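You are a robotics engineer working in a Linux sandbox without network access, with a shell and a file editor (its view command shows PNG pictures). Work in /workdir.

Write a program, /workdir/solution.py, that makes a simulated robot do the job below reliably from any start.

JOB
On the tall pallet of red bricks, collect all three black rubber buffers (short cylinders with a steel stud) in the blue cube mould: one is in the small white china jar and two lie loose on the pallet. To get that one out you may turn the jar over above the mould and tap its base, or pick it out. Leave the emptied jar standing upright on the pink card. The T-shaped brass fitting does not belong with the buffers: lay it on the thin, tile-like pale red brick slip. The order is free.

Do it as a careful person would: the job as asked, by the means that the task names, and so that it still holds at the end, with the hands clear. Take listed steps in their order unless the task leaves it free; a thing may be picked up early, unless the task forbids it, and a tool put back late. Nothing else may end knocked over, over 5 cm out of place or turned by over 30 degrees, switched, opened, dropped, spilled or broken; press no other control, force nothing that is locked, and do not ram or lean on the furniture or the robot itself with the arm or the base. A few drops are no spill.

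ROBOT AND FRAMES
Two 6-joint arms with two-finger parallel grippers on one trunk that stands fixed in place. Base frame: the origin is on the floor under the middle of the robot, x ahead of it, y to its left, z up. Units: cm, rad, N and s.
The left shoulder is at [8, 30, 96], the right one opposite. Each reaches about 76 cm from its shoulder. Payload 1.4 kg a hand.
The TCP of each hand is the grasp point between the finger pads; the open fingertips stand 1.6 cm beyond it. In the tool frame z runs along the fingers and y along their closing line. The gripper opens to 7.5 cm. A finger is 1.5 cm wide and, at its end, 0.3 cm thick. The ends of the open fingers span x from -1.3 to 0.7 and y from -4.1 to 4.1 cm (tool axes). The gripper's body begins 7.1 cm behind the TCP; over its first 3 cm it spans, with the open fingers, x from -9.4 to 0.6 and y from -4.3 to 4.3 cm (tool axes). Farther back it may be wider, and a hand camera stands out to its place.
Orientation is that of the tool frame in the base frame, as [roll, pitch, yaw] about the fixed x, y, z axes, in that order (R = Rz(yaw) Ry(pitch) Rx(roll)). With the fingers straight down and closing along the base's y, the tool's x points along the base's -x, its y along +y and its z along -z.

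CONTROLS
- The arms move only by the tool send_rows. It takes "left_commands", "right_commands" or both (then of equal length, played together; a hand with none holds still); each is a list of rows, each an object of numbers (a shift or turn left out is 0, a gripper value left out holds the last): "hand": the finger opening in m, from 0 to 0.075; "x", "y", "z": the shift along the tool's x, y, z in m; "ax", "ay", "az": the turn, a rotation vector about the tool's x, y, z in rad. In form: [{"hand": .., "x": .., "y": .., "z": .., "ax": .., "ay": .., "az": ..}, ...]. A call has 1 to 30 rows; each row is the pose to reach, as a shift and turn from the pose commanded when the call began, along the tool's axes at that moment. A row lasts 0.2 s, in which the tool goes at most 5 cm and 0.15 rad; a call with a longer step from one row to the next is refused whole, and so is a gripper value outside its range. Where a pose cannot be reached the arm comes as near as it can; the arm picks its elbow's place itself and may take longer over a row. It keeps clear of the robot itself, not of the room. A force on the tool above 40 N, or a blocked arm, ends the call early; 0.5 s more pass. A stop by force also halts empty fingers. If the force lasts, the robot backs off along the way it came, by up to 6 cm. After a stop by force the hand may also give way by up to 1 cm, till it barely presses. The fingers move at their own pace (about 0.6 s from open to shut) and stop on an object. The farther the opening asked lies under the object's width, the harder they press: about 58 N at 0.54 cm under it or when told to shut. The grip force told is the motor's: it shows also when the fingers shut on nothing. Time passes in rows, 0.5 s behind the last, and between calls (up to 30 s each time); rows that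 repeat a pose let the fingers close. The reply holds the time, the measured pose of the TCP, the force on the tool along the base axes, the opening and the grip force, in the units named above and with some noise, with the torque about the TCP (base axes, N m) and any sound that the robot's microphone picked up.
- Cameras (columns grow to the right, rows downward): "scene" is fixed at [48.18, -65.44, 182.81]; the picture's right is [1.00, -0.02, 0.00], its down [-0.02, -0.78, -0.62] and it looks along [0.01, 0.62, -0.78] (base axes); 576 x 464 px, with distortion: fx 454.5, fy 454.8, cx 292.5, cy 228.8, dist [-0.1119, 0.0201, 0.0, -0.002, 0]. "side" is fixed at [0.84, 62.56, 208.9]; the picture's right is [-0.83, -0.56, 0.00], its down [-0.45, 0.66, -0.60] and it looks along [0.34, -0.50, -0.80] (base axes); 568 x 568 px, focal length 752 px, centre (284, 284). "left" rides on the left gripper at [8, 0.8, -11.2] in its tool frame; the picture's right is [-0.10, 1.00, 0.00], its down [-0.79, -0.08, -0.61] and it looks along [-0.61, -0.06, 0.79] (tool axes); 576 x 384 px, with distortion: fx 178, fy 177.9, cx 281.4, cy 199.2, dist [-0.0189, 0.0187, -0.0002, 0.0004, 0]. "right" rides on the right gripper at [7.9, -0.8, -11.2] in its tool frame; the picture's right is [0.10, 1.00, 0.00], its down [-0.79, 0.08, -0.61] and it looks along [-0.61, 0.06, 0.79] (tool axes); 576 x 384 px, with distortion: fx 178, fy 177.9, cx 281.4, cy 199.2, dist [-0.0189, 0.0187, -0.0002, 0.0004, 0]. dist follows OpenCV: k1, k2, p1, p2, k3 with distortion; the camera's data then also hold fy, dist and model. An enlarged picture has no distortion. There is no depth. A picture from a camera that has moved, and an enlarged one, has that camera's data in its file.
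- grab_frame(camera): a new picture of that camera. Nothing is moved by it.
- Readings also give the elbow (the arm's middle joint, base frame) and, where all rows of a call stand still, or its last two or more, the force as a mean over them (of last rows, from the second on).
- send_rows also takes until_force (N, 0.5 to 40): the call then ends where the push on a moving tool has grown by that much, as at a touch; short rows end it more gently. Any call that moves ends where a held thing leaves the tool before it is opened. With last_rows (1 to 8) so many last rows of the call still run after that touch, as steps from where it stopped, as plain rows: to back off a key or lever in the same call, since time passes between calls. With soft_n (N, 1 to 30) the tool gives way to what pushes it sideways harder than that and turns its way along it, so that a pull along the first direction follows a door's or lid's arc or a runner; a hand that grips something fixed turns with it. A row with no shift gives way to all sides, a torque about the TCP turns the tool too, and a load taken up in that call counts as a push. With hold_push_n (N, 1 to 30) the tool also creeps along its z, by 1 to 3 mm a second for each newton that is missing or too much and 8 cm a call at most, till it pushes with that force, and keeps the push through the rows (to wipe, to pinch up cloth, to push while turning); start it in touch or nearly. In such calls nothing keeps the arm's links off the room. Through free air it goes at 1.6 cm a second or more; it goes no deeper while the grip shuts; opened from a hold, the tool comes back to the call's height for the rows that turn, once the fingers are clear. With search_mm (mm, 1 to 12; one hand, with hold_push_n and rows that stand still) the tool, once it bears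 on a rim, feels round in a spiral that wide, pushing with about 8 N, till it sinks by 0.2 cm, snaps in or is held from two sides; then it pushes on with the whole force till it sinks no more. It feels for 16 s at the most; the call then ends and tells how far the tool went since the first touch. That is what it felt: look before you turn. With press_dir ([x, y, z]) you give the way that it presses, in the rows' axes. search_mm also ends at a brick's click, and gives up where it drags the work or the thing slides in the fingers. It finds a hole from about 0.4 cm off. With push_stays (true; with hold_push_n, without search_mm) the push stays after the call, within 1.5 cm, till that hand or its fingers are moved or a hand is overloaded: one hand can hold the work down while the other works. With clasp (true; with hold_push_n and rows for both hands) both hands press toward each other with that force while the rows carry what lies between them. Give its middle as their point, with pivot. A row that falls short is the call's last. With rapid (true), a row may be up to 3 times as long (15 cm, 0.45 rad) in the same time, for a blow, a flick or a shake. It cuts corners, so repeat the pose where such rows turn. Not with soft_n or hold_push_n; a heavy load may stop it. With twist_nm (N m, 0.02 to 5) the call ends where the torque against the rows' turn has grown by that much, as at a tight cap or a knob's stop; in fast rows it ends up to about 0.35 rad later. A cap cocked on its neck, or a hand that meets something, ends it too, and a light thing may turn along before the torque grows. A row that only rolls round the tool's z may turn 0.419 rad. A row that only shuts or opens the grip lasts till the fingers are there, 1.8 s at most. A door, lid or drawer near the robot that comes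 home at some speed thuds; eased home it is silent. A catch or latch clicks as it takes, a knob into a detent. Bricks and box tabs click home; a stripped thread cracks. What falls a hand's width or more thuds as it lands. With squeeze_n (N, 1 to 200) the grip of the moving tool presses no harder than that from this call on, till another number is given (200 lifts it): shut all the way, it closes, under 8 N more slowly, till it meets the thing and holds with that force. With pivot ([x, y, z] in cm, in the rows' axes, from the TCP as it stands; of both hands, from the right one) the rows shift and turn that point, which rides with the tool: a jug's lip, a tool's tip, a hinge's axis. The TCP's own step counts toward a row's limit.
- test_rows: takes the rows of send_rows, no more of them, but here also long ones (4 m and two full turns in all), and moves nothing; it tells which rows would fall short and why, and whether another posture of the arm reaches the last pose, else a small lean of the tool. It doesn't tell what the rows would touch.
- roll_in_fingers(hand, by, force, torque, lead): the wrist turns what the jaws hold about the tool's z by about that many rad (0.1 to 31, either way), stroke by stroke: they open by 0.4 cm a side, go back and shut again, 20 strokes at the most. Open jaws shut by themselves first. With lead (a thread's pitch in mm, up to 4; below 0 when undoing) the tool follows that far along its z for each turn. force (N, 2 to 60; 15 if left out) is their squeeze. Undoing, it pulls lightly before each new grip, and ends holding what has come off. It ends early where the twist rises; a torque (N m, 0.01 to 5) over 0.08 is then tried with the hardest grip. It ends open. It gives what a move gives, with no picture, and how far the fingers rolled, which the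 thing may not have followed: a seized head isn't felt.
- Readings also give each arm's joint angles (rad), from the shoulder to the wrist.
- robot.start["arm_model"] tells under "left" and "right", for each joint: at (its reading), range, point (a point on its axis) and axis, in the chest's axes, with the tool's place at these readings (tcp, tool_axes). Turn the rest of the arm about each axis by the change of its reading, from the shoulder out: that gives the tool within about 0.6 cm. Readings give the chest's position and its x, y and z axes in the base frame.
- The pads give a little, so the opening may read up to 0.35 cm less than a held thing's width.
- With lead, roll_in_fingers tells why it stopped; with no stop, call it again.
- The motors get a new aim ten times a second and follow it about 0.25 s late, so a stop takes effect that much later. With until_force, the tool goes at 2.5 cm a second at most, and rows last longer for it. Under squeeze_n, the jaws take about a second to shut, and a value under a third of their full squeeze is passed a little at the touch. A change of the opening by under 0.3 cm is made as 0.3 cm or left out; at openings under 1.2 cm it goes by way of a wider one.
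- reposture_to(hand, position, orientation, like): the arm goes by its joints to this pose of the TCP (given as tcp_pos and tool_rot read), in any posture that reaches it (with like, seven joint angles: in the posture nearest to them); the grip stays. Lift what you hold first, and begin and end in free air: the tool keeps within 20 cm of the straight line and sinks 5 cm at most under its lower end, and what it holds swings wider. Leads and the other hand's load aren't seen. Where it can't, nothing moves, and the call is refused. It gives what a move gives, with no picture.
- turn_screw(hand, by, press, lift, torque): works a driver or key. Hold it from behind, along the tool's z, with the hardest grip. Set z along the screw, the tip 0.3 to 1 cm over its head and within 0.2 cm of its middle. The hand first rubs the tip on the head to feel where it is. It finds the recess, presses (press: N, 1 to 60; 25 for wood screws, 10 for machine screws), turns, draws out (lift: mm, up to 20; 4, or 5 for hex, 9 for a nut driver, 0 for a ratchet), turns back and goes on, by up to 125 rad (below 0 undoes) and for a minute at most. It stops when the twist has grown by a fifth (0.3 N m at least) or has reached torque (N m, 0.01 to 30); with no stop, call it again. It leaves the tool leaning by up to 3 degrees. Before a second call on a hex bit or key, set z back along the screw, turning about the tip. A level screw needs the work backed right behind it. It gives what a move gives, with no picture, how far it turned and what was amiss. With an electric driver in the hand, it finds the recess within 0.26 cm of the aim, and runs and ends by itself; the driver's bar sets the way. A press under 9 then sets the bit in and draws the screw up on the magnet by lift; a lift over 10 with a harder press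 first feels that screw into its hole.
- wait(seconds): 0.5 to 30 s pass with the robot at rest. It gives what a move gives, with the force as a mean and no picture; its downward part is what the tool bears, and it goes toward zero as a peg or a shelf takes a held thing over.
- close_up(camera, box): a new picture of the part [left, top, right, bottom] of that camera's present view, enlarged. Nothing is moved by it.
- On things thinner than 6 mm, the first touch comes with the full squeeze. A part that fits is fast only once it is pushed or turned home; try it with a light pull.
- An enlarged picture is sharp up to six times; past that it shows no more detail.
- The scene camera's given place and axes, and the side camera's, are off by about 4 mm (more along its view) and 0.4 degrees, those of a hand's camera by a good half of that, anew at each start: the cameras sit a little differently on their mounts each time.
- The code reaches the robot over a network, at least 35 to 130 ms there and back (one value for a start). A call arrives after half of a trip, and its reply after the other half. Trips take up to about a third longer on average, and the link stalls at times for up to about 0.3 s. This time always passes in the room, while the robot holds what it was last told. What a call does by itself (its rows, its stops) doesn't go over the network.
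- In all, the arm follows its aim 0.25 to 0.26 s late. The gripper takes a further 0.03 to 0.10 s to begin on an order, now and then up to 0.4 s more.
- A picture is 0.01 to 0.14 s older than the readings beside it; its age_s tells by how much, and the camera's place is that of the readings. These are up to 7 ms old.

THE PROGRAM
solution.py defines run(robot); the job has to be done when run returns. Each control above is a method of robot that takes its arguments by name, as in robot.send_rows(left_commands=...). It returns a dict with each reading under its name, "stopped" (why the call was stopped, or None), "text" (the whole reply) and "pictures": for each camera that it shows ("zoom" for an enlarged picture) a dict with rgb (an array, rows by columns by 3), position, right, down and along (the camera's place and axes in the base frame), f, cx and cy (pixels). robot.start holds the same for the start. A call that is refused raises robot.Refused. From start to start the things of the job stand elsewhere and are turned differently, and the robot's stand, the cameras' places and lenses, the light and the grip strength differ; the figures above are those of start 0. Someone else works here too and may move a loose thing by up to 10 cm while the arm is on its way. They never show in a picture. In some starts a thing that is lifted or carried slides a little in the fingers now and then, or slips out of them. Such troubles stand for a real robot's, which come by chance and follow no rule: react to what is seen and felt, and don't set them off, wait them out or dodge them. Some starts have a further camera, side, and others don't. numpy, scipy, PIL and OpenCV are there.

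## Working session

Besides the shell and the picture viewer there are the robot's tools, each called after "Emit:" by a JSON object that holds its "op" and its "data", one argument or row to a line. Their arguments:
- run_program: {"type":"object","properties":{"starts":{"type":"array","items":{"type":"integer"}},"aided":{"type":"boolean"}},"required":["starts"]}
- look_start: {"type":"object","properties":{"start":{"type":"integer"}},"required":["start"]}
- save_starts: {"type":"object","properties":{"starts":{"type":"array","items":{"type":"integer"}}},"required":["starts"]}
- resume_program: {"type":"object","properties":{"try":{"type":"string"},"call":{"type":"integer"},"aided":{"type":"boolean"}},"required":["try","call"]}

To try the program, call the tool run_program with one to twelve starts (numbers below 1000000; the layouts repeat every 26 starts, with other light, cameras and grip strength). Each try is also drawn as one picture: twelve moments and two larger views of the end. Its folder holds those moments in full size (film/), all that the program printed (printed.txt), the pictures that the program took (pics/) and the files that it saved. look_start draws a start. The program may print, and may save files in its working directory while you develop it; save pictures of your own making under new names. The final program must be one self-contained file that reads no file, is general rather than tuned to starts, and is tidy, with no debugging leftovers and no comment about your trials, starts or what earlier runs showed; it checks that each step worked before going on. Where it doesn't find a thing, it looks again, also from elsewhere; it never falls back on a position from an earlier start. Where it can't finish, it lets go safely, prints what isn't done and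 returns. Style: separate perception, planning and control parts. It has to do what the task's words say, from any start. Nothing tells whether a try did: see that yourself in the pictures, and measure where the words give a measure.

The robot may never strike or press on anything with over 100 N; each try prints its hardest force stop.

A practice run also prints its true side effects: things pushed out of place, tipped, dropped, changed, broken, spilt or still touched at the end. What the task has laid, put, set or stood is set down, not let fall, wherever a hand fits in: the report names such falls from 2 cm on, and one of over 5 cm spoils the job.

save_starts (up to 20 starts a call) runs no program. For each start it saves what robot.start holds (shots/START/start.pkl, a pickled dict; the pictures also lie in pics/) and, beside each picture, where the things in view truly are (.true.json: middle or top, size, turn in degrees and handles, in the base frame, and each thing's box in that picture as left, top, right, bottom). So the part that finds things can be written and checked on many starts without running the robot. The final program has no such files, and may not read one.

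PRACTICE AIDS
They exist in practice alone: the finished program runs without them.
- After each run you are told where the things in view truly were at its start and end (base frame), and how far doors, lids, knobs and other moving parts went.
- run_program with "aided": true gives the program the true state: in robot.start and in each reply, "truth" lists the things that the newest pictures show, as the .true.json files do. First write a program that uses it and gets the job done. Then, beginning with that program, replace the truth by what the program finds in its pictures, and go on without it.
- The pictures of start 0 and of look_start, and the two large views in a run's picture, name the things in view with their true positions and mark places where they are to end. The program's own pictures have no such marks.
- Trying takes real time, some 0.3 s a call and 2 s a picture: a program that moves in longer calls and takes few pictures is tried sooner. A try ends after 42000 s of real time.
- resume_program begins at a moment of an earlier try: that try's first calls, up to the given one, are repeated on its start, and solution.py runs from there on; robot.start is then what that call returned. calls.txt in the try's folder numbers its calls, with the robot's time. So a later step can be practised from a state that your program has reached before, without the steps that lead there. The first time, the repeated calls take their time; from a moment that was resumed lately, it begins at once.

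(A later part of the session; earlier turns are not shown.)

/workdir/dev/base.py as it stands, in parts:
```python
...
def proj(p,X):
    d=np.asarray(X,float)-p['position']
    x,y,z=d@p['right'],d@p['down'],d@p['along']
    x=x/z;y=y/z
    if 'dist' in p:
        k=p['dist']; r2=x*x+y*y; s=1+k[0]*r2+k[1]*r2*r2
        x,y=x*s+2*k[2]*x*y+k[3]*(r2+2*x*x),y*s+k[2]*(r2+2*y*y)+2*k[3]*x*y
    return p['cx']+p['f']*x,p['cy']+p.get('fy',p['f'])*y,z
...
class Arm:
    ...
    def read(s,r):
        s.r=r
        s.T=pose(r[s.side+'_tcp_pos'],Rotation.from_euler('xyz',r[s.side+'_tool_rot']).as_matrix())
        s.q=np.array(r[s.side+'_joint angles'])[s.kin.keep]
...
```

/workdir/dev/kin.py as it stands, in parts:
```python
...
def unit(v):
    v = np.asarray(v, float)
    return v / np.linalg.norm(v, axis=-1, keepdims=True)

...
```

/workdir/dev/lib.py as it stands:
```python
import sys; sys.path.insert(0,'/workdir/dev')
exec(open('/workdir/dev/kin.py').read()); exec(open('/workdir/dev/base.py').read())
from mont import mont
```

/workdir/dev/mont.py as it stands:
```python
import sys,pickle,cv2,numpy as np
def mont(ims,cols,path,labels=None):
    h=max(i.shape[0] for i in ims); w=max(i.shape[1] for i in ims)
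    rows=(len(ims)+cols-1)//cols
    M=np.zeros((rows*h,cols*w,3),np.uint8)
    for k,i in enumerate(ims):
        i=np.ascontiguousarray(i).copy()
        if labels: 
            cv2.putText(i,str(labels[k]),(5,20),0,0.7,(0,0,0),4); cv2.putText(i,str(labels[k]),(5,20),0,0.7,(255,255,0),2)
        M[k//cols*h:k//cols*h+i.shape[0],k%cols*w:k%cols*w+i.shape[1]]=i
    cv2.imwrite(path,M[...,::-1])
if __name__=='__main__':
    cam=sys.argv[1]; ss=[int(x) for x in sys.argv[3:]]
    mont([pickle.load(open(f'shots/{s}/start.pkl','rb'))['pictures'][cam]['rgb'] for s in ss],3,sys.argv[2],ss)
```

View /workdir/v/a.png

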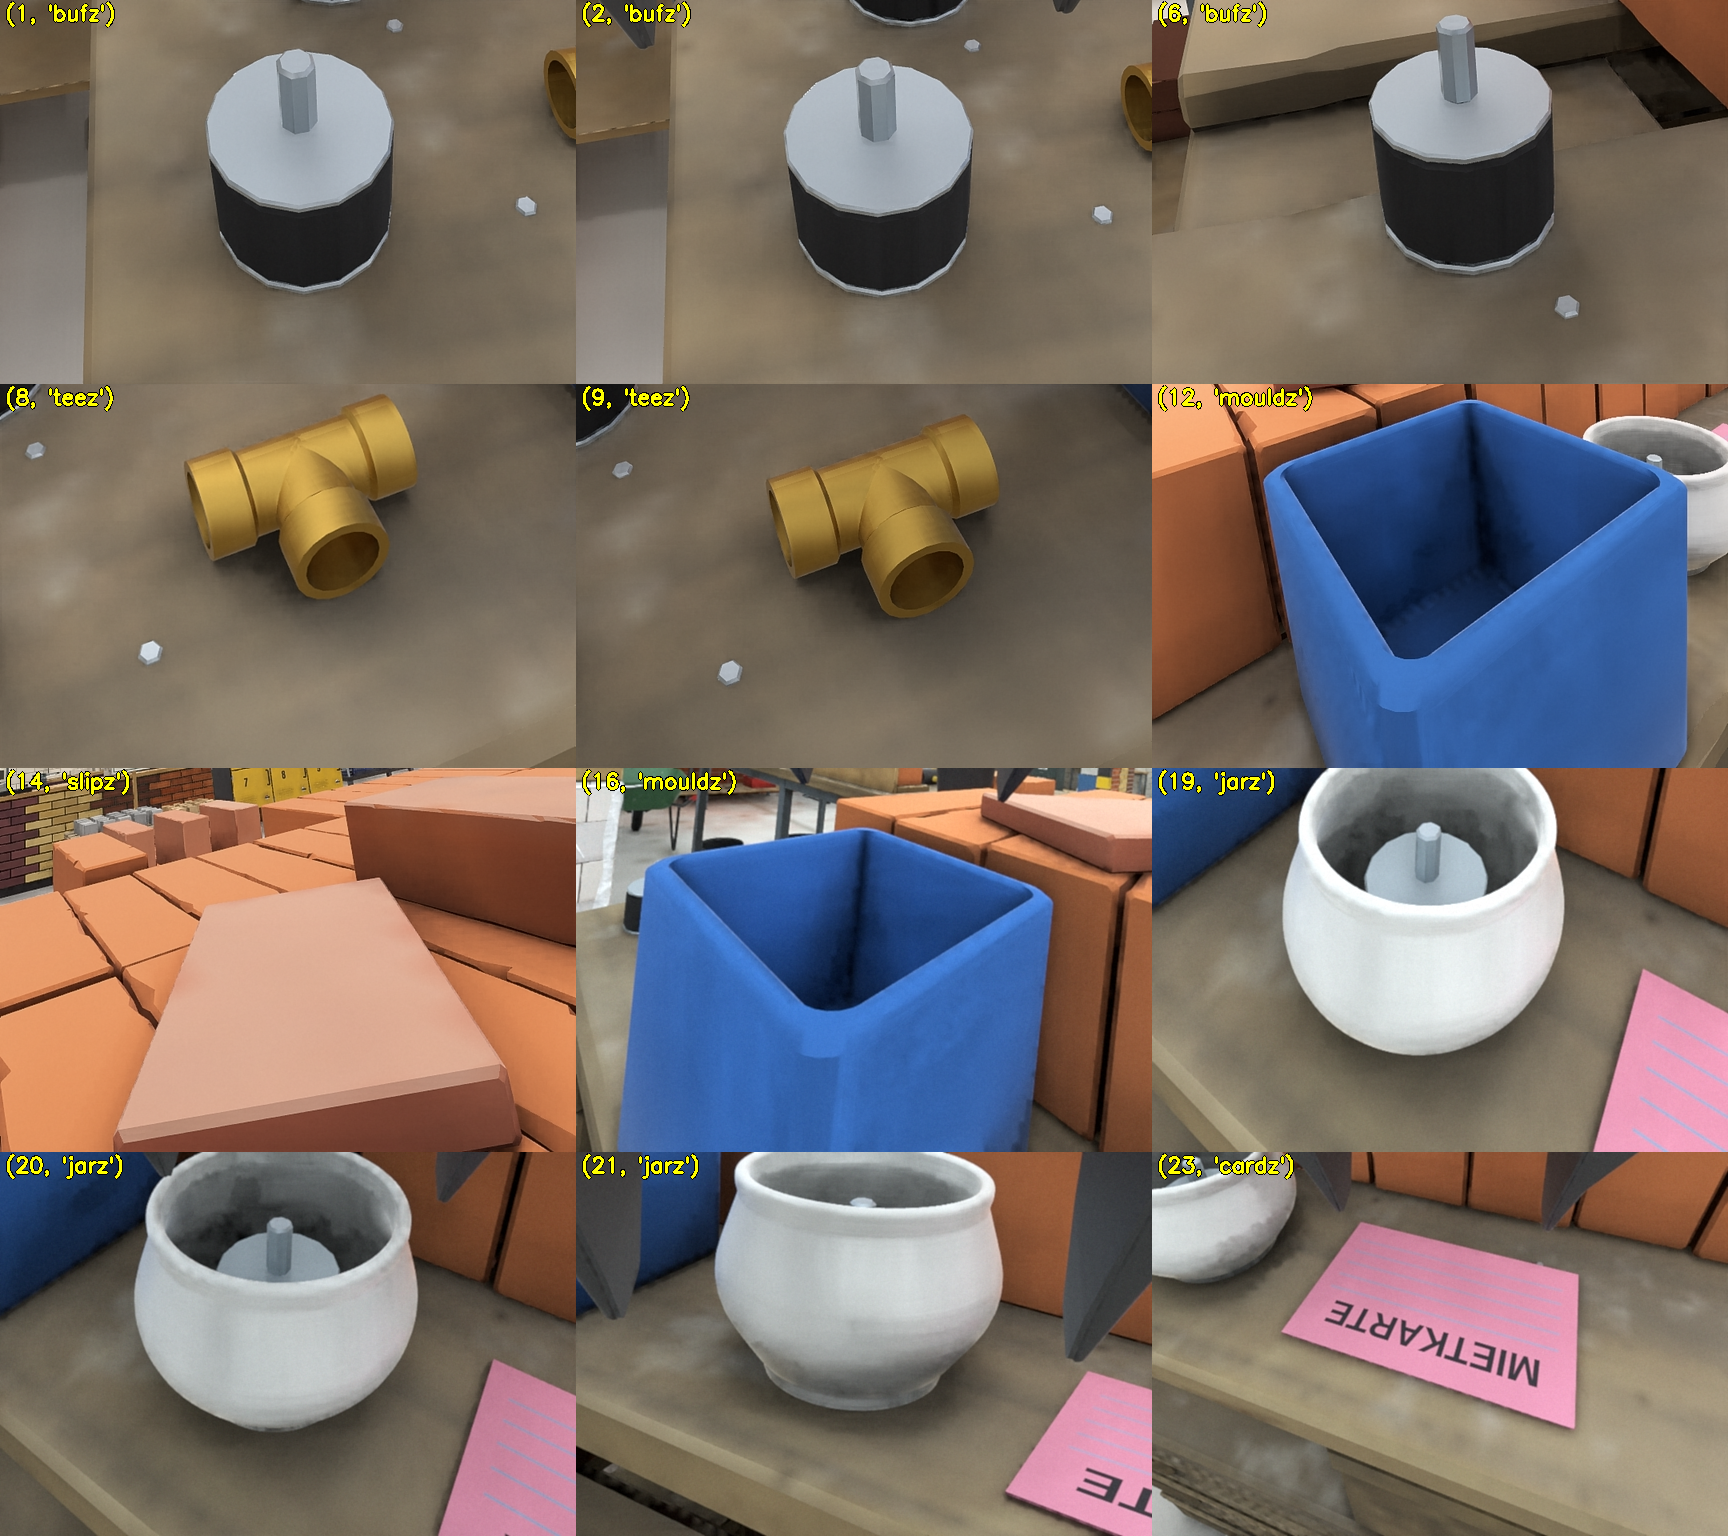

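```bash
cd /workdir
python3 - <<'E'
exec(open('dev/lib.py').read())
import json
def wb(rgb):
    a=rgb.reshape(-1,3).astype(float); mx=a.max(1); mn=a.min(1)
    ok=(mx<248)&(mx>np.percentile(mx,40))&((mx-mn)<0.22*mx)
    g=np.median(a[ok]/a[ok].mean(1,keepdims=True),0); return 1/g
S={}
for s in range(40):
    st=pickle.load(open(f'shots/{s}/start.pkl','rb'))
    if s<8: print(s,[wb(p['rgb']) for p in st['pictures'].values()])
    for cam in('scene','side'):
        p=st['pictures'][cam]; g=wb(p['rgb'])
        for t in json.load(open(f'shots/{s}/pics/000_{cam}.true.json'))['things']:
            if 'box' not in t: continue
            c=np.array(t['centre']); n=t['name']
            if n=='rubber buffer': c=c+[1,0,0.5]
            if n in('brick slip','facing brick'): c[2]=t['foot_top_z'][1]
            if n=='facing brick' and c[2]>110: n='thick'
            if n=='sugar bowl': c=c+unit(p['position']-c)*[4.4,4.4,0]*1.3+[0,0,1]
            u,v,_=proj(p,c)
            if 1<u<p['rgb'].shape[1]-2 and 1<v<p['rgb'].shape[0]-2:
                S.setdefault(n,[]).append(np.median(p['rgb'][int(v)-1:int(v)+2,int(u)-1:int(u)+2].reshape(-1,3),0)*g)
            if n=='brass tee':
                u,v,_=proj(p,c+[3.5,0,-1]); S.setdefault('wood',[]).append(p['rgb'][int(v),int(u)]*g)
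for n,a in S.items():
    a=np.array(a); l=np.log(a+4)
    print(n,len(a),'rgb',np.median(a,0).round(),'R-G',np.percentile(l[:,0]-l[:,1],[10,25,50,75,90]).round(2),'G-B',np.percentile(l[:,1]-l[:,2],[10,25,50,75,90]).round(2),'G',np.percentile(a[:,1],[10,50,90]).round())
E
```

```text
0 [array([1.056, 0.991, 0.958]), array([0.946, 1.011, 1.049]), array([1.005, 0.994, 1.002]), array([1.018, 0.992, 0.99 ])]
1 [array([0.953, 1.   , 1.052]), array([1.  , 0.99, 1.01]), array([0.976, 0.993, 1.034]), array([0.946, 0.988, 1.075])]
2 [array([0.979, 0.997, 1.025]), array([0.981, 0.992, 1.028]), array([0.983, 0.992, 1.026]), array([1.001, 1.011, 0.988])]
3 [array([0.963, 0.998, 1.042]), array([0.981, 1.   , 1.02 ]), array([0.978, 0.997, 1.026]), array([0.968, 0.998, 1.036])]
4 [array([0.99 , 1.   , 1.011]), array([0.982, 1.007, 1.011]), array([1.002, 0.992, 1.007]), array([1.013, 0.992, 0.995])]
5 [array([0.963, 1.   , 1.04 ]), array([0.966, 0.998, 1.039]), array([0.956, 0.995, 1.055]), array([0.993, 0.988, 1.02 ])]
6 [array([1.01 , 1.014, 0.977]), array([0.968, 1.01 , 1.024]), array([1.   , 0.998, 1.002]), array([0.974, 1.007, 1.02 ])]
7 [array([1.009, 0.996, 0.996]), array([1.006, 0.988, 1.005]), array([0.968, 0.998, 1.036]), array([0.986, 0.99 , 1.026])]
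rubber buffer 240 rgb [161. 172. 184.] R-G [-0.09 -0.08 -0.07 -0.06 -0.03] G-B [-0.08 -0.08 -0.07 -0.06 -0.03] G [122. 172. 207.]
empty cube mould 80 rgb [ 26.  53. 102.] R-G [-0.7  -0.65 -0.61 -0.57 -0.53] G-B [-0.66 -0.63 -0.61 -0.58 -0.52] G [ 37.  53. 100.]
sugar bowl 80 rgb [141. 134. 149.] R-G [-0.66 -0.37 -0.02  0.02  0.05] G-B [-0.61 -0.39 -0.04 -0.01  0.01] G [ 63. 134. 188.]
index card 79 rgb [221. 150. 180.] R-G [0.3  0.36 0.38 0.39 0.4 ] G-B [-0.19 -0.18 -0.18 -0.17 -0.08] G [129. 150. 168.]
brass tee 77 rgb [167. 141.  72.] R-G [0.14 0.17 0.18 0.19 0.21] G-B [0.39 0.63 0.66 0.68 0.7 ] G [ 95. 141. 164.]
wood 77 rgb [115. 107.  93.] R-G [0.05 0.08 0.1  0.11 0.12] G-B [0.07 0.13 0.14 0.16 0.19] G [ 77. 107. 126.]
brick slip 80 rgb [224. 178. 157.] R-G [0.2  0.21 0.23 0.23 0.24] G-B [0.11 0.12 0.12 0.12 0.13] G [160. 178. 201.]
facing brick 388 rgb [221. 152. 102.] R-G [0.24 0.25 0.41 0.45 0.53] G-B [0.13 0.15 0.39 0.42 0.43] G [ 73. 152. 183.]
thick 14 rgb [219. 170. 145.] R-G [0.23 0.24 0.25 0.25 0.25] G-B [0.14 0.15 0.15 0.15 0.15] G [154. 170. 185.]
```

```bash
mkdir -p /workdir/src; cd /workdir; cat > src/10_geometry.py <<'E'
"""Collect three rubber buffers in the cube mould, stand the emptied jar on the
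card and lay the brass tee on the brick slip.

Parts: geometry, models, perception, planning, control, and the job itself.
Lengths are in cm, angles in rad, poses are 4 x 4 matrices in the base frame.
"""
import itertools
from dataclasses import dataclass, field

import cv2
import numpy as np
from scipy.spatial.transform import Rotation

# =============================================================================
# Geometry
# =============================================================================

UP = np.array([0.0, 0.0, 1.0])
DEG = np.pi / 180


def unit(v):
    v = np.asarray(v, float)
    return v / np.maximum(np.linalg.norm(v, axis=-1, keepdims=True), 1e-9)


def turn(vector):
    return Rotation.from_rotvec(vector).as_matrix()


def turn_of(matrix):
    return Rotation.from_matrix(matrix).as_rotvec()


def pose(position, axes=np.eye(3)):
    position = np.asarray(position, float)
    T = np.zeros(np.broadcast_shapes(position.shape[:-1], axes.shape[:-2]) + (4, 4))
    T[..., :3, :3], T[..., :3, 3], T[..., 3, 3] = axes, position, 1.0
    return T


def flat_pose(x, y, z, yaw=0.0):
    return pose([x, y, z], turn(UP * yaw))


def inverse(T):
    back = np.swapaxes(T[..., :3, :3], -1, -2)
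    return pose(-(back @ T[..., :3, 3:])[..., 0], back)


def apply(T, points):
    """Points (n x 3) moved by one pose, or by each of many."""
    return points @ np.swapaxes(T[..., :3, :3], -1, -2) + T[..., None, :3, 3]


def shifted(T, shift):
    return pose(T[..., :3, 3] + shift, T[..., :3, :3])


def nudged(T, change):
    """The pose shifted by change[:3] and turned about its origin by change[3:]."""
    return pose(T[:3, 3] + change[:3], turn(change[3:]) @ T[:3, :3])


def difference(T, origin):
    """The change by which nudged() turns the origin pose into T."""
    return np.r_[T[:3, 3] - origin[:3, 3], turn_of(T[:3, :3] @ origin[:3, :3].T)]


def yaw_of(T):
    return np.arctan2(T[1, 0], T[0, 0])


def lathe(profile, count=32):
    """Points of a solid of revolution about z from its (radius, height) pairs."""
    a = np.linspace(0, 2 * np.pi, count, endpoint=False)
    return np.concatenate([np.c_[r * np.cos(a), r * np.sin(a), np.full(count, z)]
                           for r, z in profile])


def slab(half_x, half_y, heights, corner=0.0):
    """Points of an upright box with rounded corners."""
    ring = []
    for k, (sx, sy) in enumerate([(1, 1), (-1, 1), (-1, -1), (1, -1)]):
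        for a in (k + np.linspace(0, 1, 4 if corner else 1)) * np.pi / 2:
            ring.append([sx * (half_x - corner) + corner * np.cos(a),
                         sy * (half_y - corner) + corner * np.sin(a)])
    return np.array([[x, y, z] for z in heights for x, y in ring])


def _depth(*excess):
    excess = np.stack(excess)
    return np.linalg.norm(np.maximum(excess, 0), axis=0) + np.minimum(excess.max(0), 0)


def box_distance(p, half_x, half_y, low, high):
    """Signed distance of points from an upright box about the z axis."""
    return _depth(np.abs(p[..., 0]) - half_x, np.abs(p[..., 1]) - half_y,
                  np.maximum(low - p[..., 2], p[..., 2] - high))


def cylinder_distance(p, radius, low, high):
    return _depth(np.hypot(p[..., 0], p[..., 1]) - radius,
                  np.maximum(low - p[..., 2], p[..., 2] - high))


E
cat > src/20_models.py <<'E'
# =============================================================================
# Models of the things and of the hand
# =============================================================================

PALLET_TOP = 94.5
BRICK_HEIGHT = 11.2
BRICK_TOP = PALLET_TOP + BRICK_HEIGHT

BUFFER_RADIUS, BUFFER_BODY, BUFFER_HEIGHT, STUD_RADIUS = 1.95, 2.9, 4.8, 0.39
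MOULD_HALF, MOULD_INNER, MOULD_FLOOR, MOULD_HEIGHT = 5.8, 5.0, 0.8, 10.8
JAR_HEIGHT, JAR_FLOOR, JAR_MOUTH, JAR_RIM, JAR_BELLY = 6.5, 0.8, 3.4, 3.9, 4.45
TEE_RADIUS, TEE_REACH = 1.05, 2.35
CARD_HALF, CARD_HEIGHT = (6.35, 3.8), 0.2
SLIP_HALF, SLIP_HEIGHT = (10.0, 5.6), 1.8
THICK_HALF, THICK_HEIGHT = (11.9, 5.6), 5.8


@dataclass
class Part:
    """A convex piece whose outline shows in pictures."""
    points: np.ndarray
    cue: str                # picture cue that is higher inside the outline than outside
    hidden_by: tuple = ()   # other parts that swallow this one's outline


@dataclass
class Shape:
    """A kind of thing. Its origin is the middle of its foot."""
    name: str
    level: float            # height of the surface that it stands on
    height: float
    radius: float
    parts: list
    distance: callable      # signed distance of points in its own frame
    symmetry: float = 0.0   # turn about z after which it looks the same; 0 if round


@dataclass(eq=False)
class Thing:
    shape: Shape
    pose: np.ndarray
    support: float = 0.0    # share of its outline that was last found in a picture
    spread: float = 1.0     # how far off its place may be

    @property
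    def place(self):
        return self.pose[:3, 3]

    @property
    def middle(self):
        return self.place + self.pose[:3, 2] * self.shape.height / 2

    def distance(self, points):
        return self.shape.distance((points - self.place) @ self.pose[:3, :3])


def _buffer_distance(p):
    return np.minimum(cylinder_distance(p, BUFFER_RADIUS, 0, BUFFER_BODY),
                      cylinder_distance(p, STUD_RADIUS, 0, BUFFER_HEIGHT))


def _mould_distance(p):
    return np.maximum(box_distance(p, MOULD_HALF, MOULD_HALF, 0, MOULD_HEIGHT),
                      -box_distance(p, MOULD_INNER, MOULD_INNER, MOULD_FLOOR, 99))


def _jar_distance(p):
    outer = np.interp(p[..., 2], [0, 3.2, 5.8], [3.0, JAR_BELLY, JAR_RIM])
    return np.maximum(cylinder_distance(p, outer, 0, JAR_HEIGHT),
                      -cylinder_distance(p, JAR_MOUTH, JAR_FLOOR, 99))


def _tee_distance(p):
    p = p - UP * TEE_RADIUS
    return np.minimum(cylinder_distance(p[..., [1, 2, 0]], TEE_RADIUS, -TEE_REACH, TEE_REACH),
                      cylinder_distance(p[..., [0, 2, 1]], TEE_RADIUS, 0, TEE_REACH))


def _tee_parts():
    """The run lies along x and the branch along y; each ends in a wider socket."""
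    def tube(order, radius, start, end):
        return lathe([(radius, start), (radius, end)], 16)[:, order] + UP * TEE_RADIUS
    along_x, along_y = [2, 0, 1], [0, 2, 1]
    tubes = [tube(along_x, 0.9, -1.3, 1.3), tube(along_y, 0.9, 0, 1.3),
             tube(along_x, TEE_RADIUS, 1.3, TEE_REACH), tube(along_x, TEE_RADIUS, -TEE_REACH, -1.3),
             tube(along_y, TEE_RADIUS, 1.3, TEE_REACH)]
    return [Part(t, 'brass', tuple(j for j in range(5) if j != i)) for i, t in enumerate(tubes)]


def _block(name, level, half, height, cue):
    return Shape(name, level, height, float(np.hypot(*half)), [Part(slab(*half, [height]), cue)],
                 lambda p: box_distance(p, *half, 0, height), np.pi)


BUFFER = Shape('buffer', PALLET_TOP, BUFFER_HEIGHT, BUFFER_RADIUS, [
    Part(lathe([(1.93, BUFFER_BODY - 0.13), (1.93, BUFFER_BODY)]), 'light'),
    Part(lathe([(1.9, 0.14), (1.9, BUFFER_BODY - 0.13)]), 'dark', (0,))], _buffer_distance)
MOULD = Shape('mould', PALLET_TOP, MOULD_HEIGHT, 8.0, [
    Part(np.r_[slab(MOULD_HALF, MOULD_HALF, [0.2, 10.5], 0.9),
               slab(5.5, 5.5, [0, MOULD_HEIGHT], 0.7)], 'blue'),
    Part(slab(MOULD_INNER, MOULD_INNER, [MOULD_HEIGHT], 0.4), 'dark')], _mould_distance, np.pi / 2)
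JAR = Shape('jar', PALLET_TOP, JAR_HEIGHT, JAR_BELLY, [
    Part(lathe([(2.9, 0), (3.9, 1.7), (4.3, 2.5), (JAR_BELLY, 3.3), (4.35, 4.1),
                (JAR_RIM, 6.25), (3.7, JAR_HEIGHT)]), 'light'),
    Part(lathe([(JAR_MOUTH, 6.4)]), 'dark')], _jar_distance)
TEE = Shape('tee', PALLET_TOP, 2 * TEE_RADIUS, 2.6, _tee_parts(), _tee_distance, 2 * np.pi)
CARD = _block('card', PALLET_TOP, CARD_HALF, CARD_HEIGHT, 'pink')
SLIP = _block('slip', BRICK_TOP, SLIP_HALF, SLIP_HEIGHT, 'pale')
THICK_BRICK = _block('thick brick', BRICK_TOP, THICK_HALF, THICK_HEIGHT, 'pale')

# A finger in the tool frame, as cross-sections: z, its -x edge, its thickness.
FINGER_EDGE = 0.65
FINGER_SECTIONS = np.array([[1.6, -0.6, 0.3], [0.0, -1.9, 0.6], [-1.4, -3.0, 1.0],
                            [-2.85, -4.2, 1.45], [-4.05, -5.8, 1.8], [-5.0, -7.9, 2.1],
                            [-5.5, -9.4, 2.25], [-7.0, -9.4, 2.25]])
HAND_AXIS = -4.4            # tool x of the wrist's roll axis


def hand_blocks(opening):
    """Convex pieces of the hand (tool frame) that can hide things from its camera."""
    finger = np.array([[x, y, z] for z, edge, thick in FINGER_SECTIONS
                       for x in (FINGER_EDGE + 0.1, edge) for y in (-0.15, thick + 0.15)])
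    finger[:, 1] += opening / 2
    finger[:, 2] += 0.15
    body = np.r_[slab(5.2, 4.8, [-8.8, -6.8]), lathe([(3.0, -14.0)], 12)] + [HAND_AXIS, 0, 0]
    return [finger, finger * [1, -1, 1], body]


E
cat > src/30_perception.py <<'E'
# =============================================================================
# Perception
# =============================================================================

def white_balance(rgb):
    """Channel gains that make the picture's light, nearly grey pixels grey."""
    pixels = rgb.reshape(-1, 3).astype(float)
    high, low = pixels.max(1), pixels.min(1)
    grey = pixels[(high < 248) & (high > np.percentile(high, 40)) & (high - low < 0.22 * high)]
    if len(grey) < 500:
        return np.ones(3)
    return 1 / np.median(grey / grey.mean(1, keepdims=True), 0)


def ramp(value, low, high):
    return np.clip((value - low) / (high - low), 0, 1)


class View:
    """A picture with its camera as read, and its colour cues."""

    def __init__(self, picture, gains, masks=()):
        self.camera = pose(picture['position'],
                           Rotation.from_matrix(np.c_[picture['right'], picture['down'],
                                                      picture['along']]).as_matrix())
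        self.focal = np.array([picture['f'], picture.get('fy', picture['f'])])
        self.centre = np.array([picture['cx'], picture['cy']]) - 0.5
        self.lens = np.asarray(picture.get('dist', np.zeros(5)), float)
        self.rgb = picture['rgb']
        self.size = np.array(self.rgb.shape[1::-1])
        smooth = cv2.GaussianBlur(self.rgb.astype(np.float32), (0, 0), 0.7)
        red, green, blue = np.moveaxis(np.log(smooth * gains + 6).astype(np.float32), 2, 0)
        self.redness, self.yellowness, self.light = red - green, green - blue, blue
        self.cues = {}
        self.masked = np.zeros(self.rgb.shape[:2], np.uint8)
        for points in masks:
            pixels, depth = self.project(points)
            if (depth > 0.5).sum() > 2:
                outline = cv2.convexHull(np.clip(pixels[depth > 0.5], -9e3, 9e3).astype(np.int32))
                cv2.fillConvexPoly(self.masked, outline, 1)

    def cue(self, name):
        if name not in self.cues:
            r, y = self.redness, self.yellowness
            self.cues[name] = {
                'light': lambda: self.light,
                'dark': lambda: -self.light,
                'blue': lambda: ramp(-r - y, 0.2, 0.9),
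                'pink': lambda: ramp(r - 1.3 * y, 0.1, 0.5) * ramp(r, 0.0, 0.15) * ramp(-y, -0.15, 0),
                'brass': lambda: ramp(y - r, 0.08, 0.38) * ramp(r, -0.05, 0.08),
                'pale': lambda: (ramp(-(r + y), -0.72, -0.44) * ramp(r - y, 0.0, 0.06)
                                 * ramp(r, 0.08, 0.16) * ramp(y, -0.04, 0.04)),
                'brick': lambda: ramp(r, 0.15, 0.22) * ramp(y, 0.0, 0.08) * ramp(r - y, -0.3, -0.2),
            }[name]()
        return self.cues[name]

    def project(self, points, camera=None):
        """Pixels and depths of points; the camera stands as read unless given."""
        camera = self.camera if camera is None else camera
        p = (points - camera[:3, 3]) @ camera[:3, :3]
        depth = p[..., 2]
        x, y = p[..., 0] / np.maximum(depth, 0.3), p[..., 1] / np.maximum(depth, 0.3)
        k1, k2, p1, p2, _ = self.lens
        r2 = np.minimum(x * x + y * y, 5.0)
        scale = 1 + r2 * (k1 + r2 * k2)
        bent = np.stack([x * scale + 2 * p1 * x * y + p2 * (r2 + 2 * x * x),
                         y * scale + 2 * p2 * x * y + p1 * (r2 + 2 * y * y)], -1)
        return bent * self.focal + self.centre, depth

    def shows(self, pixels, depth, border=2):
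        """Which pixels lie in the picture and are not covered by the robot."""
        inside = (depth > 1) & np.all((pixels >= border) & (pixels <= self.size - 1 - border), -1)
        index = np.clip(pixels, 0, self.size - 1).astype(int)
        return inside & (self.masked[index[..., 1], index[..., 0]] == 0)

    def sample(self, name, pixels):
        flat = np.ascontiguousarray(pixels.reshape(-1, pixels.shape[-2], 2), np.float32)
        values = cv2.remap(self.cue(name), flat, None, cv2.INTER_LINEAR,
                           borderMode=cv2.BORDER_REPLICATE)
        return values.reshape(pixels.shape[:-1])


def outline_samples(view, camera, thing, count=56):
    """Per part: outline points in the thing's frame, their pixels' outward normals, the cue."""
    local = inverse(thing.pose) @ camera
    hulls = []
    for part in thing.shape.parts:
        p = (part.points - local[:3, 3]) @ local[:3, :3]
        if p[:, 2].min() < 1.0:
            return []
        flat = (1000 * p[:, :2] / p[:, 2:]).astype(np.float32)
        order = cv2.convexHull(flat, returnPoints=False)[:, 0]
        hulls.append((flat[order], part.points[order], p[order, 2]))
    samples = []
    for part, (flat, corners, depth) in zip(thing.shape.parts, hulls):
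        edges = np.roll(flat, -1, 0) - flat
        lengths = np.linalg.norm(edges, axis=1)
        ends = np.cumsum(lengths)
        along = (np.arange(count) + 0.5) / count * ends[-1]
        i = np.searchsorted(ends, along)
        j = (i + 1) % len(flat)
        share = 1 - (ends[i] - along) / lengths[i]
        spots = flat[i] + edges[i] * share[:, None]
        share = share / depth[j] / (share / depth[j] + (1 - share) / depth[i])
        points = corners[i] + (corners[j] - corners[i]) * share[:, None]
        normals = unit(edges[i][:, ::-1] * [1, -1])
        keep = np.ones(count, bool)
        for other in part.hidden_by:
            rim = hulls[other][0]
            outward = unit((np.roll(rim, -1, 0) - rim)[:, ::-1] * [1, -1])
            keep &= np.einsum('nmk,mk->nm', spots[:, None] - rim, outward).max(1) > 60 / depth.mean()
        samples.append((points[keep], normals[keep], part.cue))
    return samples


def unobstructed(points, eye, obstacles):
    """Which points are seen from the eye past the obstacles."""
    rays = points[:, None] + unit(eye - points)[:, None] * np.arange(0.6, 14, 0.45)[:, None]
    clear = np.ones(len(points), bool)
    for obstacle in obstacles:
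        if obstacle.distance(rays[:, ::6]).min() < 1.5:
            clear &= obstacle.distance(rays).min(1) > 0.05
    return clear


def find_edges(view, cue, pixels, normals, reach):
    """Offsets along the normals, within reach (px), of the best falling edges; their strengths."""
    taps = np.linspace(-1, 1, 25)
    offsets = reach[:, None] * taps
    gap = np.maximum(1.5, reach / 12)[:, None]
    across = normals[:, None, ::-1] * [1, -1]

    def profile(at):
        spots = pixels[:, None] + normals[:, None] * at[..., None]
        return sum(view.sample(cue, spots + across * k) for k in (-1.2, 0, 1.2)) / 3

    fall = profile(offsets - gap) - profile(offsets + gap)
    peak = (fall[:, 1:-1] >= fall[:, :-2]) & (fall[:, 1:-1] >= fall[:, 2:])
    merit = np.where(peak, np.sqrt(np.maximum(fall[:, 1:-1], 0)), 0) * np.exp(-0.7 * taps[1:-1] ** 2)
    rows, best = np.arange(len(pixels)), merit.argmax(1) + 1
    a, b, c = fall[rows, best - 1], fall[rows, best], fall[rows, best + 1]
    fine = np.clip(0.5 * (a - c) / np.minimum(a - 2 * b + c, -1e-6), -0.5, 0.5)
    return offsets[rows, best] + fine * reach / 12, np.where(merit.max(1) > 0, b, 0)


@dataclass
class Sight:
    """Pictures taken by one camera from one place.

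    mount is the pose, as read, of what carries the camera; the true one is
    nudged(mount, error).
    """
    views: list
    mount: np.ndarray
    error: np.ndarray = field(default_factory=lambda: np.zeros(6))

    def camera(self, view, error=None):
        return nudged(self.mount, self.error if error is None else error) @ inverse(self.mount) @ view.camera


MIN_CONTRAST = 0.16
COARSE_TO_FINE = (2.0, 1.4, 1.0, 0.7, 0.5, 0.35, 0.25, 0.25)


def fit_outlines(sight, things, spreads, camera_spread=np.zeros(6), reaches=COARSE_TO_FINE,
                 obstacles=()):
    """Move the things and the camera till the things' outlines lie on edges of the pictures.

    Each spread holds six standard deviations about the present pose, 0 for fixed.
    Updates the poses, the supports and the sight's error; returns how much of
    each outline was in view.
    """
    scale = np.concatenate([camera_spread] + list(spreads)).reshape(-1, 6)
    free = np.argwhere(scale > 0)
    state = np.zeros_like(scale)
    first_error, first_poses = sight.error.copy(), [thing.pose for thing in things]

    def pixels_of(view, k, points, at):
        camera = sight.camera(view, first_error + at[0] * scale[0])
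        return view.project(apply(nudged(first_poses[k], at[k + 1] * scale[k + 1]), points), camera)

    for reach in reaches:
        slopes, gaps, widths, weights = [], [], [], []
        found, seen, total = np.zeros((3, len(things)))
        for view, (k, thing) in itertools.product(sight.views, enumerate(things)):
            camera = sight.camera(view)
            samples = outline_samples(view, camera, thing)
            if not samples:
                continue
            points, normals = (np.concatenate([s[i] for s in samples]) for i in (0, 1))
            cues = np.concatenate([[s[2]] * len(s[0]) for s in samples])
            pixels, depth = pixels_of(view, k, points, state)
            shown = view.shows(pixels, depth)
            if shown.any():
                others = [o for o in obstacles if o is not thing]
                shown &= unobstructed(apply(thing.pose, points), camera[:3, 3], others)
            total[k] = len(points)
            if shown.sum() < 4:
                continue
            points, normals, cues, pixels = points[shown], normals[shown], cues[shown], pixels[shown]
            px_per_cm = view.focal[0] / depth[shown]
            window = np.maximum(2.5, min(reach, 0.6 * thing.shape.radius) * px_per_cm)
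            offset, strength = np.zeros((2, len(points)))
            for cue in set(cues):
                m = cues == cue
                offset[m], strength[m] = find_edges(view, cue, pixels[m], normals[m], window[m])
            good = (strength > MIN_CONTRAST) & view.shows(pixels + normals * offset[:, None], depth[shown])
            noise = np.hypot(0.5, 0.04 * px_per_cm)
            if len(points) >= 0.8 * seen[k]:
                seen[k], found[k] = len(points), (good & (np.abs(offset) < 2.5 * noise)).sum()
            slope = np.zeros((len(points), len(free)))
            for column, (row, axis) in enumerate(free):
                if row in (0, k + 1):
                    at = state.copy()
                    at[row, axis] += 1e-3
                    slope[:, column] = ((pixels_of(view, k, points, at)[0] - pixels) * normals).sum(1) * 1e3
            slopes.append((slope / noise[:, None])[good])
            gaps.append((offset / noise)[good])
            widths.append(np.maximum(1.5, 0.25 * window / noise)[good])
            weights.append(0.3 * ramp(strength, 0, 2.5 * MIN_CONTRAST)[good])
        if slopes and len(free):
            slope, gap, width, weight = map(np.concatenate, (slopes, gaps, widths, weights))
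            now, step = state[tuple(free.T)], np.zeros(len(free))
            for widen in (2, 1, 1, 1):
                w = weight / (1 + ((gap - slope @ step) / (widen * width)) ** 2) ** 2 * (1.5 / width)
                step = np.linalg.solve(slope.T @ (slope * w[:, None]) + np.eye(len(free)),
                                       slope.T @ (w * gap) - now)
            state[tuple(free.T)] = now + step
        sight.error = first_error + state[0] * scale[0]
        for k, thing in enumerate(things):
            thing.pose = nudged(first_poses[k], state[k + 1] * scale[k + 1])
            thing.support = found[k] / max(seen[k], 1)
    return seen / np.maximum(total, 1)


E
cat > dev/lib.py <<'E'
import sys,glob,pickle,json,time; sys.path.insert(0,'/workdir/dev')
for _f in sorted(glob.glob('/workdir/src/*.py')): exec(compile(open(_f).read(),_f,'exec'))
from mont import mont
np.set_printoptions(precision=2,suppress=True,linewidth=200)
KIND={'rubber buffer':BUFFER,'empty cube mould':MOULD,'cube mould':MOULD,'sugar bowl':JAR,'index card':CARD,'brass tee':TEE,'brick slip':SLIP}
def true_things(tr):
    out=[]
    for t in tr:
        sh=KIND.get(t['name'])
        if t['name']=='facing brick' and t['centre'][2]>106: sh=THICK_BRICK
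        if sh is None: continue
        T=flat_pose(t['centre'][0],t['centre'][1],t['foot_top_z'][0],t['yaw']*DEG)
        if sh is TEE: T=T@pose([0,-0.65,0])
        out.append(Thing(sh,T))
    return out
def draw(sight,view,things,S=1.0,col=(255,0,0),im=None):
    if im is None:
        im=view.rgb.copy(); im[view.masked>0]=im[view.masked>0]*0.7+np.array([0,60,0])
        im=cv2.resize(im,None,fx=S,fy=S)
    cam=sight.camera(view)
    for t in things:
        for pts,n,cue in outline_samples(view,cam,t):
            px,d=view.project(apply(t.pose,pts),cam)
            for p in px:
                if abs(p).max()<1e4: cv2.circle(im,(int((p[0]+.5)*S),int((p[1]+.5)*S)),1,col,-1)
    return im
def tool_of(r,side): return pose(r[side+'_tcp_pos'],Rotation.from_euler('xyz',r[side+'_tool_rot']).as_matrix())
def load_sights(path,start):
    L=pickle.load(open(path,'rb')); st=pickle.load(open(f'/workdir/shots/{start}/start.pkl','rb'))
    out=[]
    for l in L[1:]:
        side=l[1]; g=white_balance(st['pictures'][side]['rgb'])
        pic=list(l[2]['pictures'].values())[0]
        if len(l)==4:
            T=tool_of(l[3],side); masks=[apply(T,b) for b in hand_blocks(l[3][side+'_gripper_width'])]
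            s=Sight([View(pic,g,masks)],T); s.tag=l[0]; s.side=side; s.truth=l[2]['truth']; s.q=np.array(l[3][side+'_joint angles']); out.append(s)
        else: s.views.append(View(pic,g,masks))
    return out
E
cat > dev/t1.py <<'E'
exec(open('/workdir/dev/lib.py').read())
n=int(sys.argv[1])
S=load_sights(f'runs/005_start{n}/log.pkl',n)
ims=[]
for s in S:
    th=[t for t in true_things(s.truth) if t.shape is not THICK_BRICK]
    t0=time.time()
    big=[t for t in th if t.shape in(MOULD,JAR,CARD)]
    cs=np.r_[[0.7]*3,[4*DEG]*3]
    full=Sight(s.views[:1],s.mount)
    fit_outlines(full,th,[np.zeros(6)]*len(th),cs,reaches=(4,3,2,1.5,1,.7),obstacles=th)
    s.error=full.error
    seen=fit_outlines(s,th,[np.r_[.04,.04,0,0,0,.01]]*len(th),cs,reaches=COARSE_TO_FINE[2:],obstacles=th)
    print(s.side[0],s.tag,s.mount[:3,3],'t',s.error[:3],'w',s.error[3:]/DEG,' '.join('%s:%.1f/%.1f'%(t.shape.name[0],t.support,v) for t,v in zip(th,seen) if v>.1))
    ims+= [draw(s,v,th) for v in s.views[-2:]]
pickle.dump(ims,open('v/ims.pkl','wb'))
E
python3 dev/t1.py 7; python3 - <<'E'
exec(open('/workdir/dev/lib.py').read())
ims=pickle.load(open('v/ims.pkl','rb'))
mont([ims[i] for i in (2,3,13,17,24,25,29,33,39,41,43,47)],3,'v/a.png')
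E
```

```text
l buf [ 48.04  27.88 110.83] t [-0.02  0.63 -0.64] w [ 1.03  3.71 -2.  ] m:0.6/1.0 b:1.0/1.0 b:0.9/1.0 j:0.1/0.2 t:0.9/1.0 s:0.5/0.5
l buf [ 52.12  27.59 105.15] t [-0.15  0.38 -0.64] w [ 0.86  4.01 -1.83] m:0.5/0.5 b:1.0/1.0 b:0.9/1.0 t:0.9/1.0 s:0.4/0.8
l buf [ 52.08  27.55 102.75] t [-0.24  0.49 -0.67] w [ 0.08  2.99 -2.06] m:0.4/0.5 b:1.0/1.0 b:0.9/1.0 t:0.9/1.0 s:0.6/0.8
l buf [ 48.16  27.77 110.47] t [-0.03  0.57 -0.66] w [ 1.01  3.91 -2.11] m:0.7/1.0 b:1.0/1.0 b:0.9/1.0 j:0.3/0.2 t:0.9/1.0 s:0.5/0.5
l buf [ 55.73  25.64 111.01] t [ 0.06  0.69 -1.1 ] w [ 1.3   3.85 -1.07] m:0.5/0.4 b:1.0/0.4 b:0.9/1.0 t:0.8/0.9 s:0.6/0.9
l buf [ 59.98  25.24 105.4 ] t [-0.14  0.62 -1.16] w [ 1.59  3.83 -0.92] m:0.5/0.1 b:1.0/0.2 b:1.0/1.0 t:0.9/0.6 s:0.5/0.9
l buf [ 60.21  25.17 102.96] t [ 1.08 -1.06  0.12] w [ 4.08  4.49 -3.21] b:0.1/0.9 t:0.3/0.5 s:1.0/0.8
l buf [ 56.24  25.47 110.27] t [ 0.05  0.66 -1.14] w [ 1.34  3.88 -1.16] m:0.6/0.4 b:1.0/0.4 b:0.9/1.0 t:0.8/0.9 s:0.6/0.9
l tee [ 48.58  19.58 109.03] t [-0.05  0.61 -0.48] w [ 2.39  3.7  -1.71] m:0.7/0.8 b:1.0/1.0 b:0.9/1.0 j:0.5/0.5 c:0.9/0.6 t:1.0/1.0 s:0.2/0.2
l tee [ 52.26  18.63 103.95] t [-0.19  0.7  -0.49] w [ 2.2   3.42 -1.72] m:0.7/0.7 b:0.9/1.0 b:1.0/0.8 j:0.4/0.2 c:0.7/0.4 t:0.9/1.0
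l tee [ 48.7   19.56 113.07] t [ 0.01  0.51 -0.67] w [ 2.73  3.46 -1.44] m:0.6/0.9 b:1.0/1.0 b:0.9/1.0 j:0.5/0.6 c:0.9/0.6 t:0.9/0.9 s:0.7/0.3
l mould [ 46.99   8.22 115.27] t [ 0.44  0.77 -0.9 ] w [ 3.92  2.89 -1.  ] b:0.8/0.2 m:0.9/0.9 b:0.9/0.7 j:0.9/0.8 c:1.0/0.7 t:1.0/0.3 s:0.4/0.8
l mould [ 52.28   5.53 111.92] t [ 0.18  0.72 -1.03] w [ 4.21  2.31 -1.05] b:0.6/0.1 m:0.8/0.8 j:0.7/0.6 c:0.9/0.6 s:0.6/0.7
l mould [ 52.69   5.35 118.93] t [ 0.8  -0.05 -0.42] w [-0.44  5.98  4.71] b:0.0/0.2 m:0.2/0.2 j:0.1/0.6 c:0.0/0.4 s:0.2/1.0
l slip [ 57.87   5.58 123.03] t [ 0.65  0.28 -1.4 ] w [ 4.35  2.26 -0.79] s:0.9/1.0
r mould [ 47.77   1.55 115.83] t [ 0.62 -1.03 -1.12] w [-4.67  3.84  1.13] m:0.6/0.8 b:0.9/1.0 b:0.2/1.0 j:0.2/0.1 s:0.9/1.0
r mould [ 52.4    5.12 112.21] t [ 0.44 -0.89 -1.63] w [-4.91  3.93  1.31] m:0.7/0.7 b:0.3/1.0 b:0.0/1.0 s:0.8/1.0
r slip [ 58.16  -7.35 122.58] t [ 0.28 -1.12 -0.92] w [-4.68  5.8   2.93] b:0.4/0.7 s:0.8/1.0
r jar [ 51.09 -10.37 113.73] t [ 0.02 -0.53 -1.32] w [-2.71  4.76  1.81] b:1.0/0.4 m:0.6/1.0 b:0.3/1.0 b:0.0/1.0 j:0.8/1.0 c:1.0/0.1 s:0.5/0.7
r jar [ 52.5   -9.67 109.17] t [ 0.25 -0.57 -1.44] w [-2.81  6.02  2.19] b:0.9/0.4 m:0.5/0.8 b:0.1/1.0 b:0.0/1.0 j:0.9/1.0 c:1.0/0.2 s:0.3/0.7
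r jar [ 52.73  -9.67 104.91] t [-0.84 -0.79 -1.51] w [-1.25 -0.12  1.54] b:0.8/0.2 m:0.2/0.6 b:0.0/1.0 b:0.0/1.0 j:0.5/1.0 c:0.6/0.3 s:0.4/0.7
r jar [ 41.69 -14.25 104.3 ] t [ 0.39 -0.7  -1.16] w [-2.38  4.33  2.19] m:0.8/0.4 b:0.7/1.0 b:0.0/0.5 j:0.7/1.0 c:1.0/1.0 s:0.5/0.9
r card [ 50.8  -22.65 108.93] t [-0.13 -0.17 -1.14] w [-0.36  6.35  2.63] b:0.8/0.2 m:0.6/0.9 b:0.1/0.9 b:0.0/1.0 j:0.8/1.0 c:1.0/1.0 s:0.2/0.2
r card [ 52.49 -22.32 103.81] t [-0.41 -0.26 -1.14] w [-0.09  6.    2.6 ] b:0.7/0.1 m:0.5/0.5 b:0.0/0.1 b:0.0/0.7 j:0.8/0.9 c:1.0/1.0 s:0.5/0.2
```

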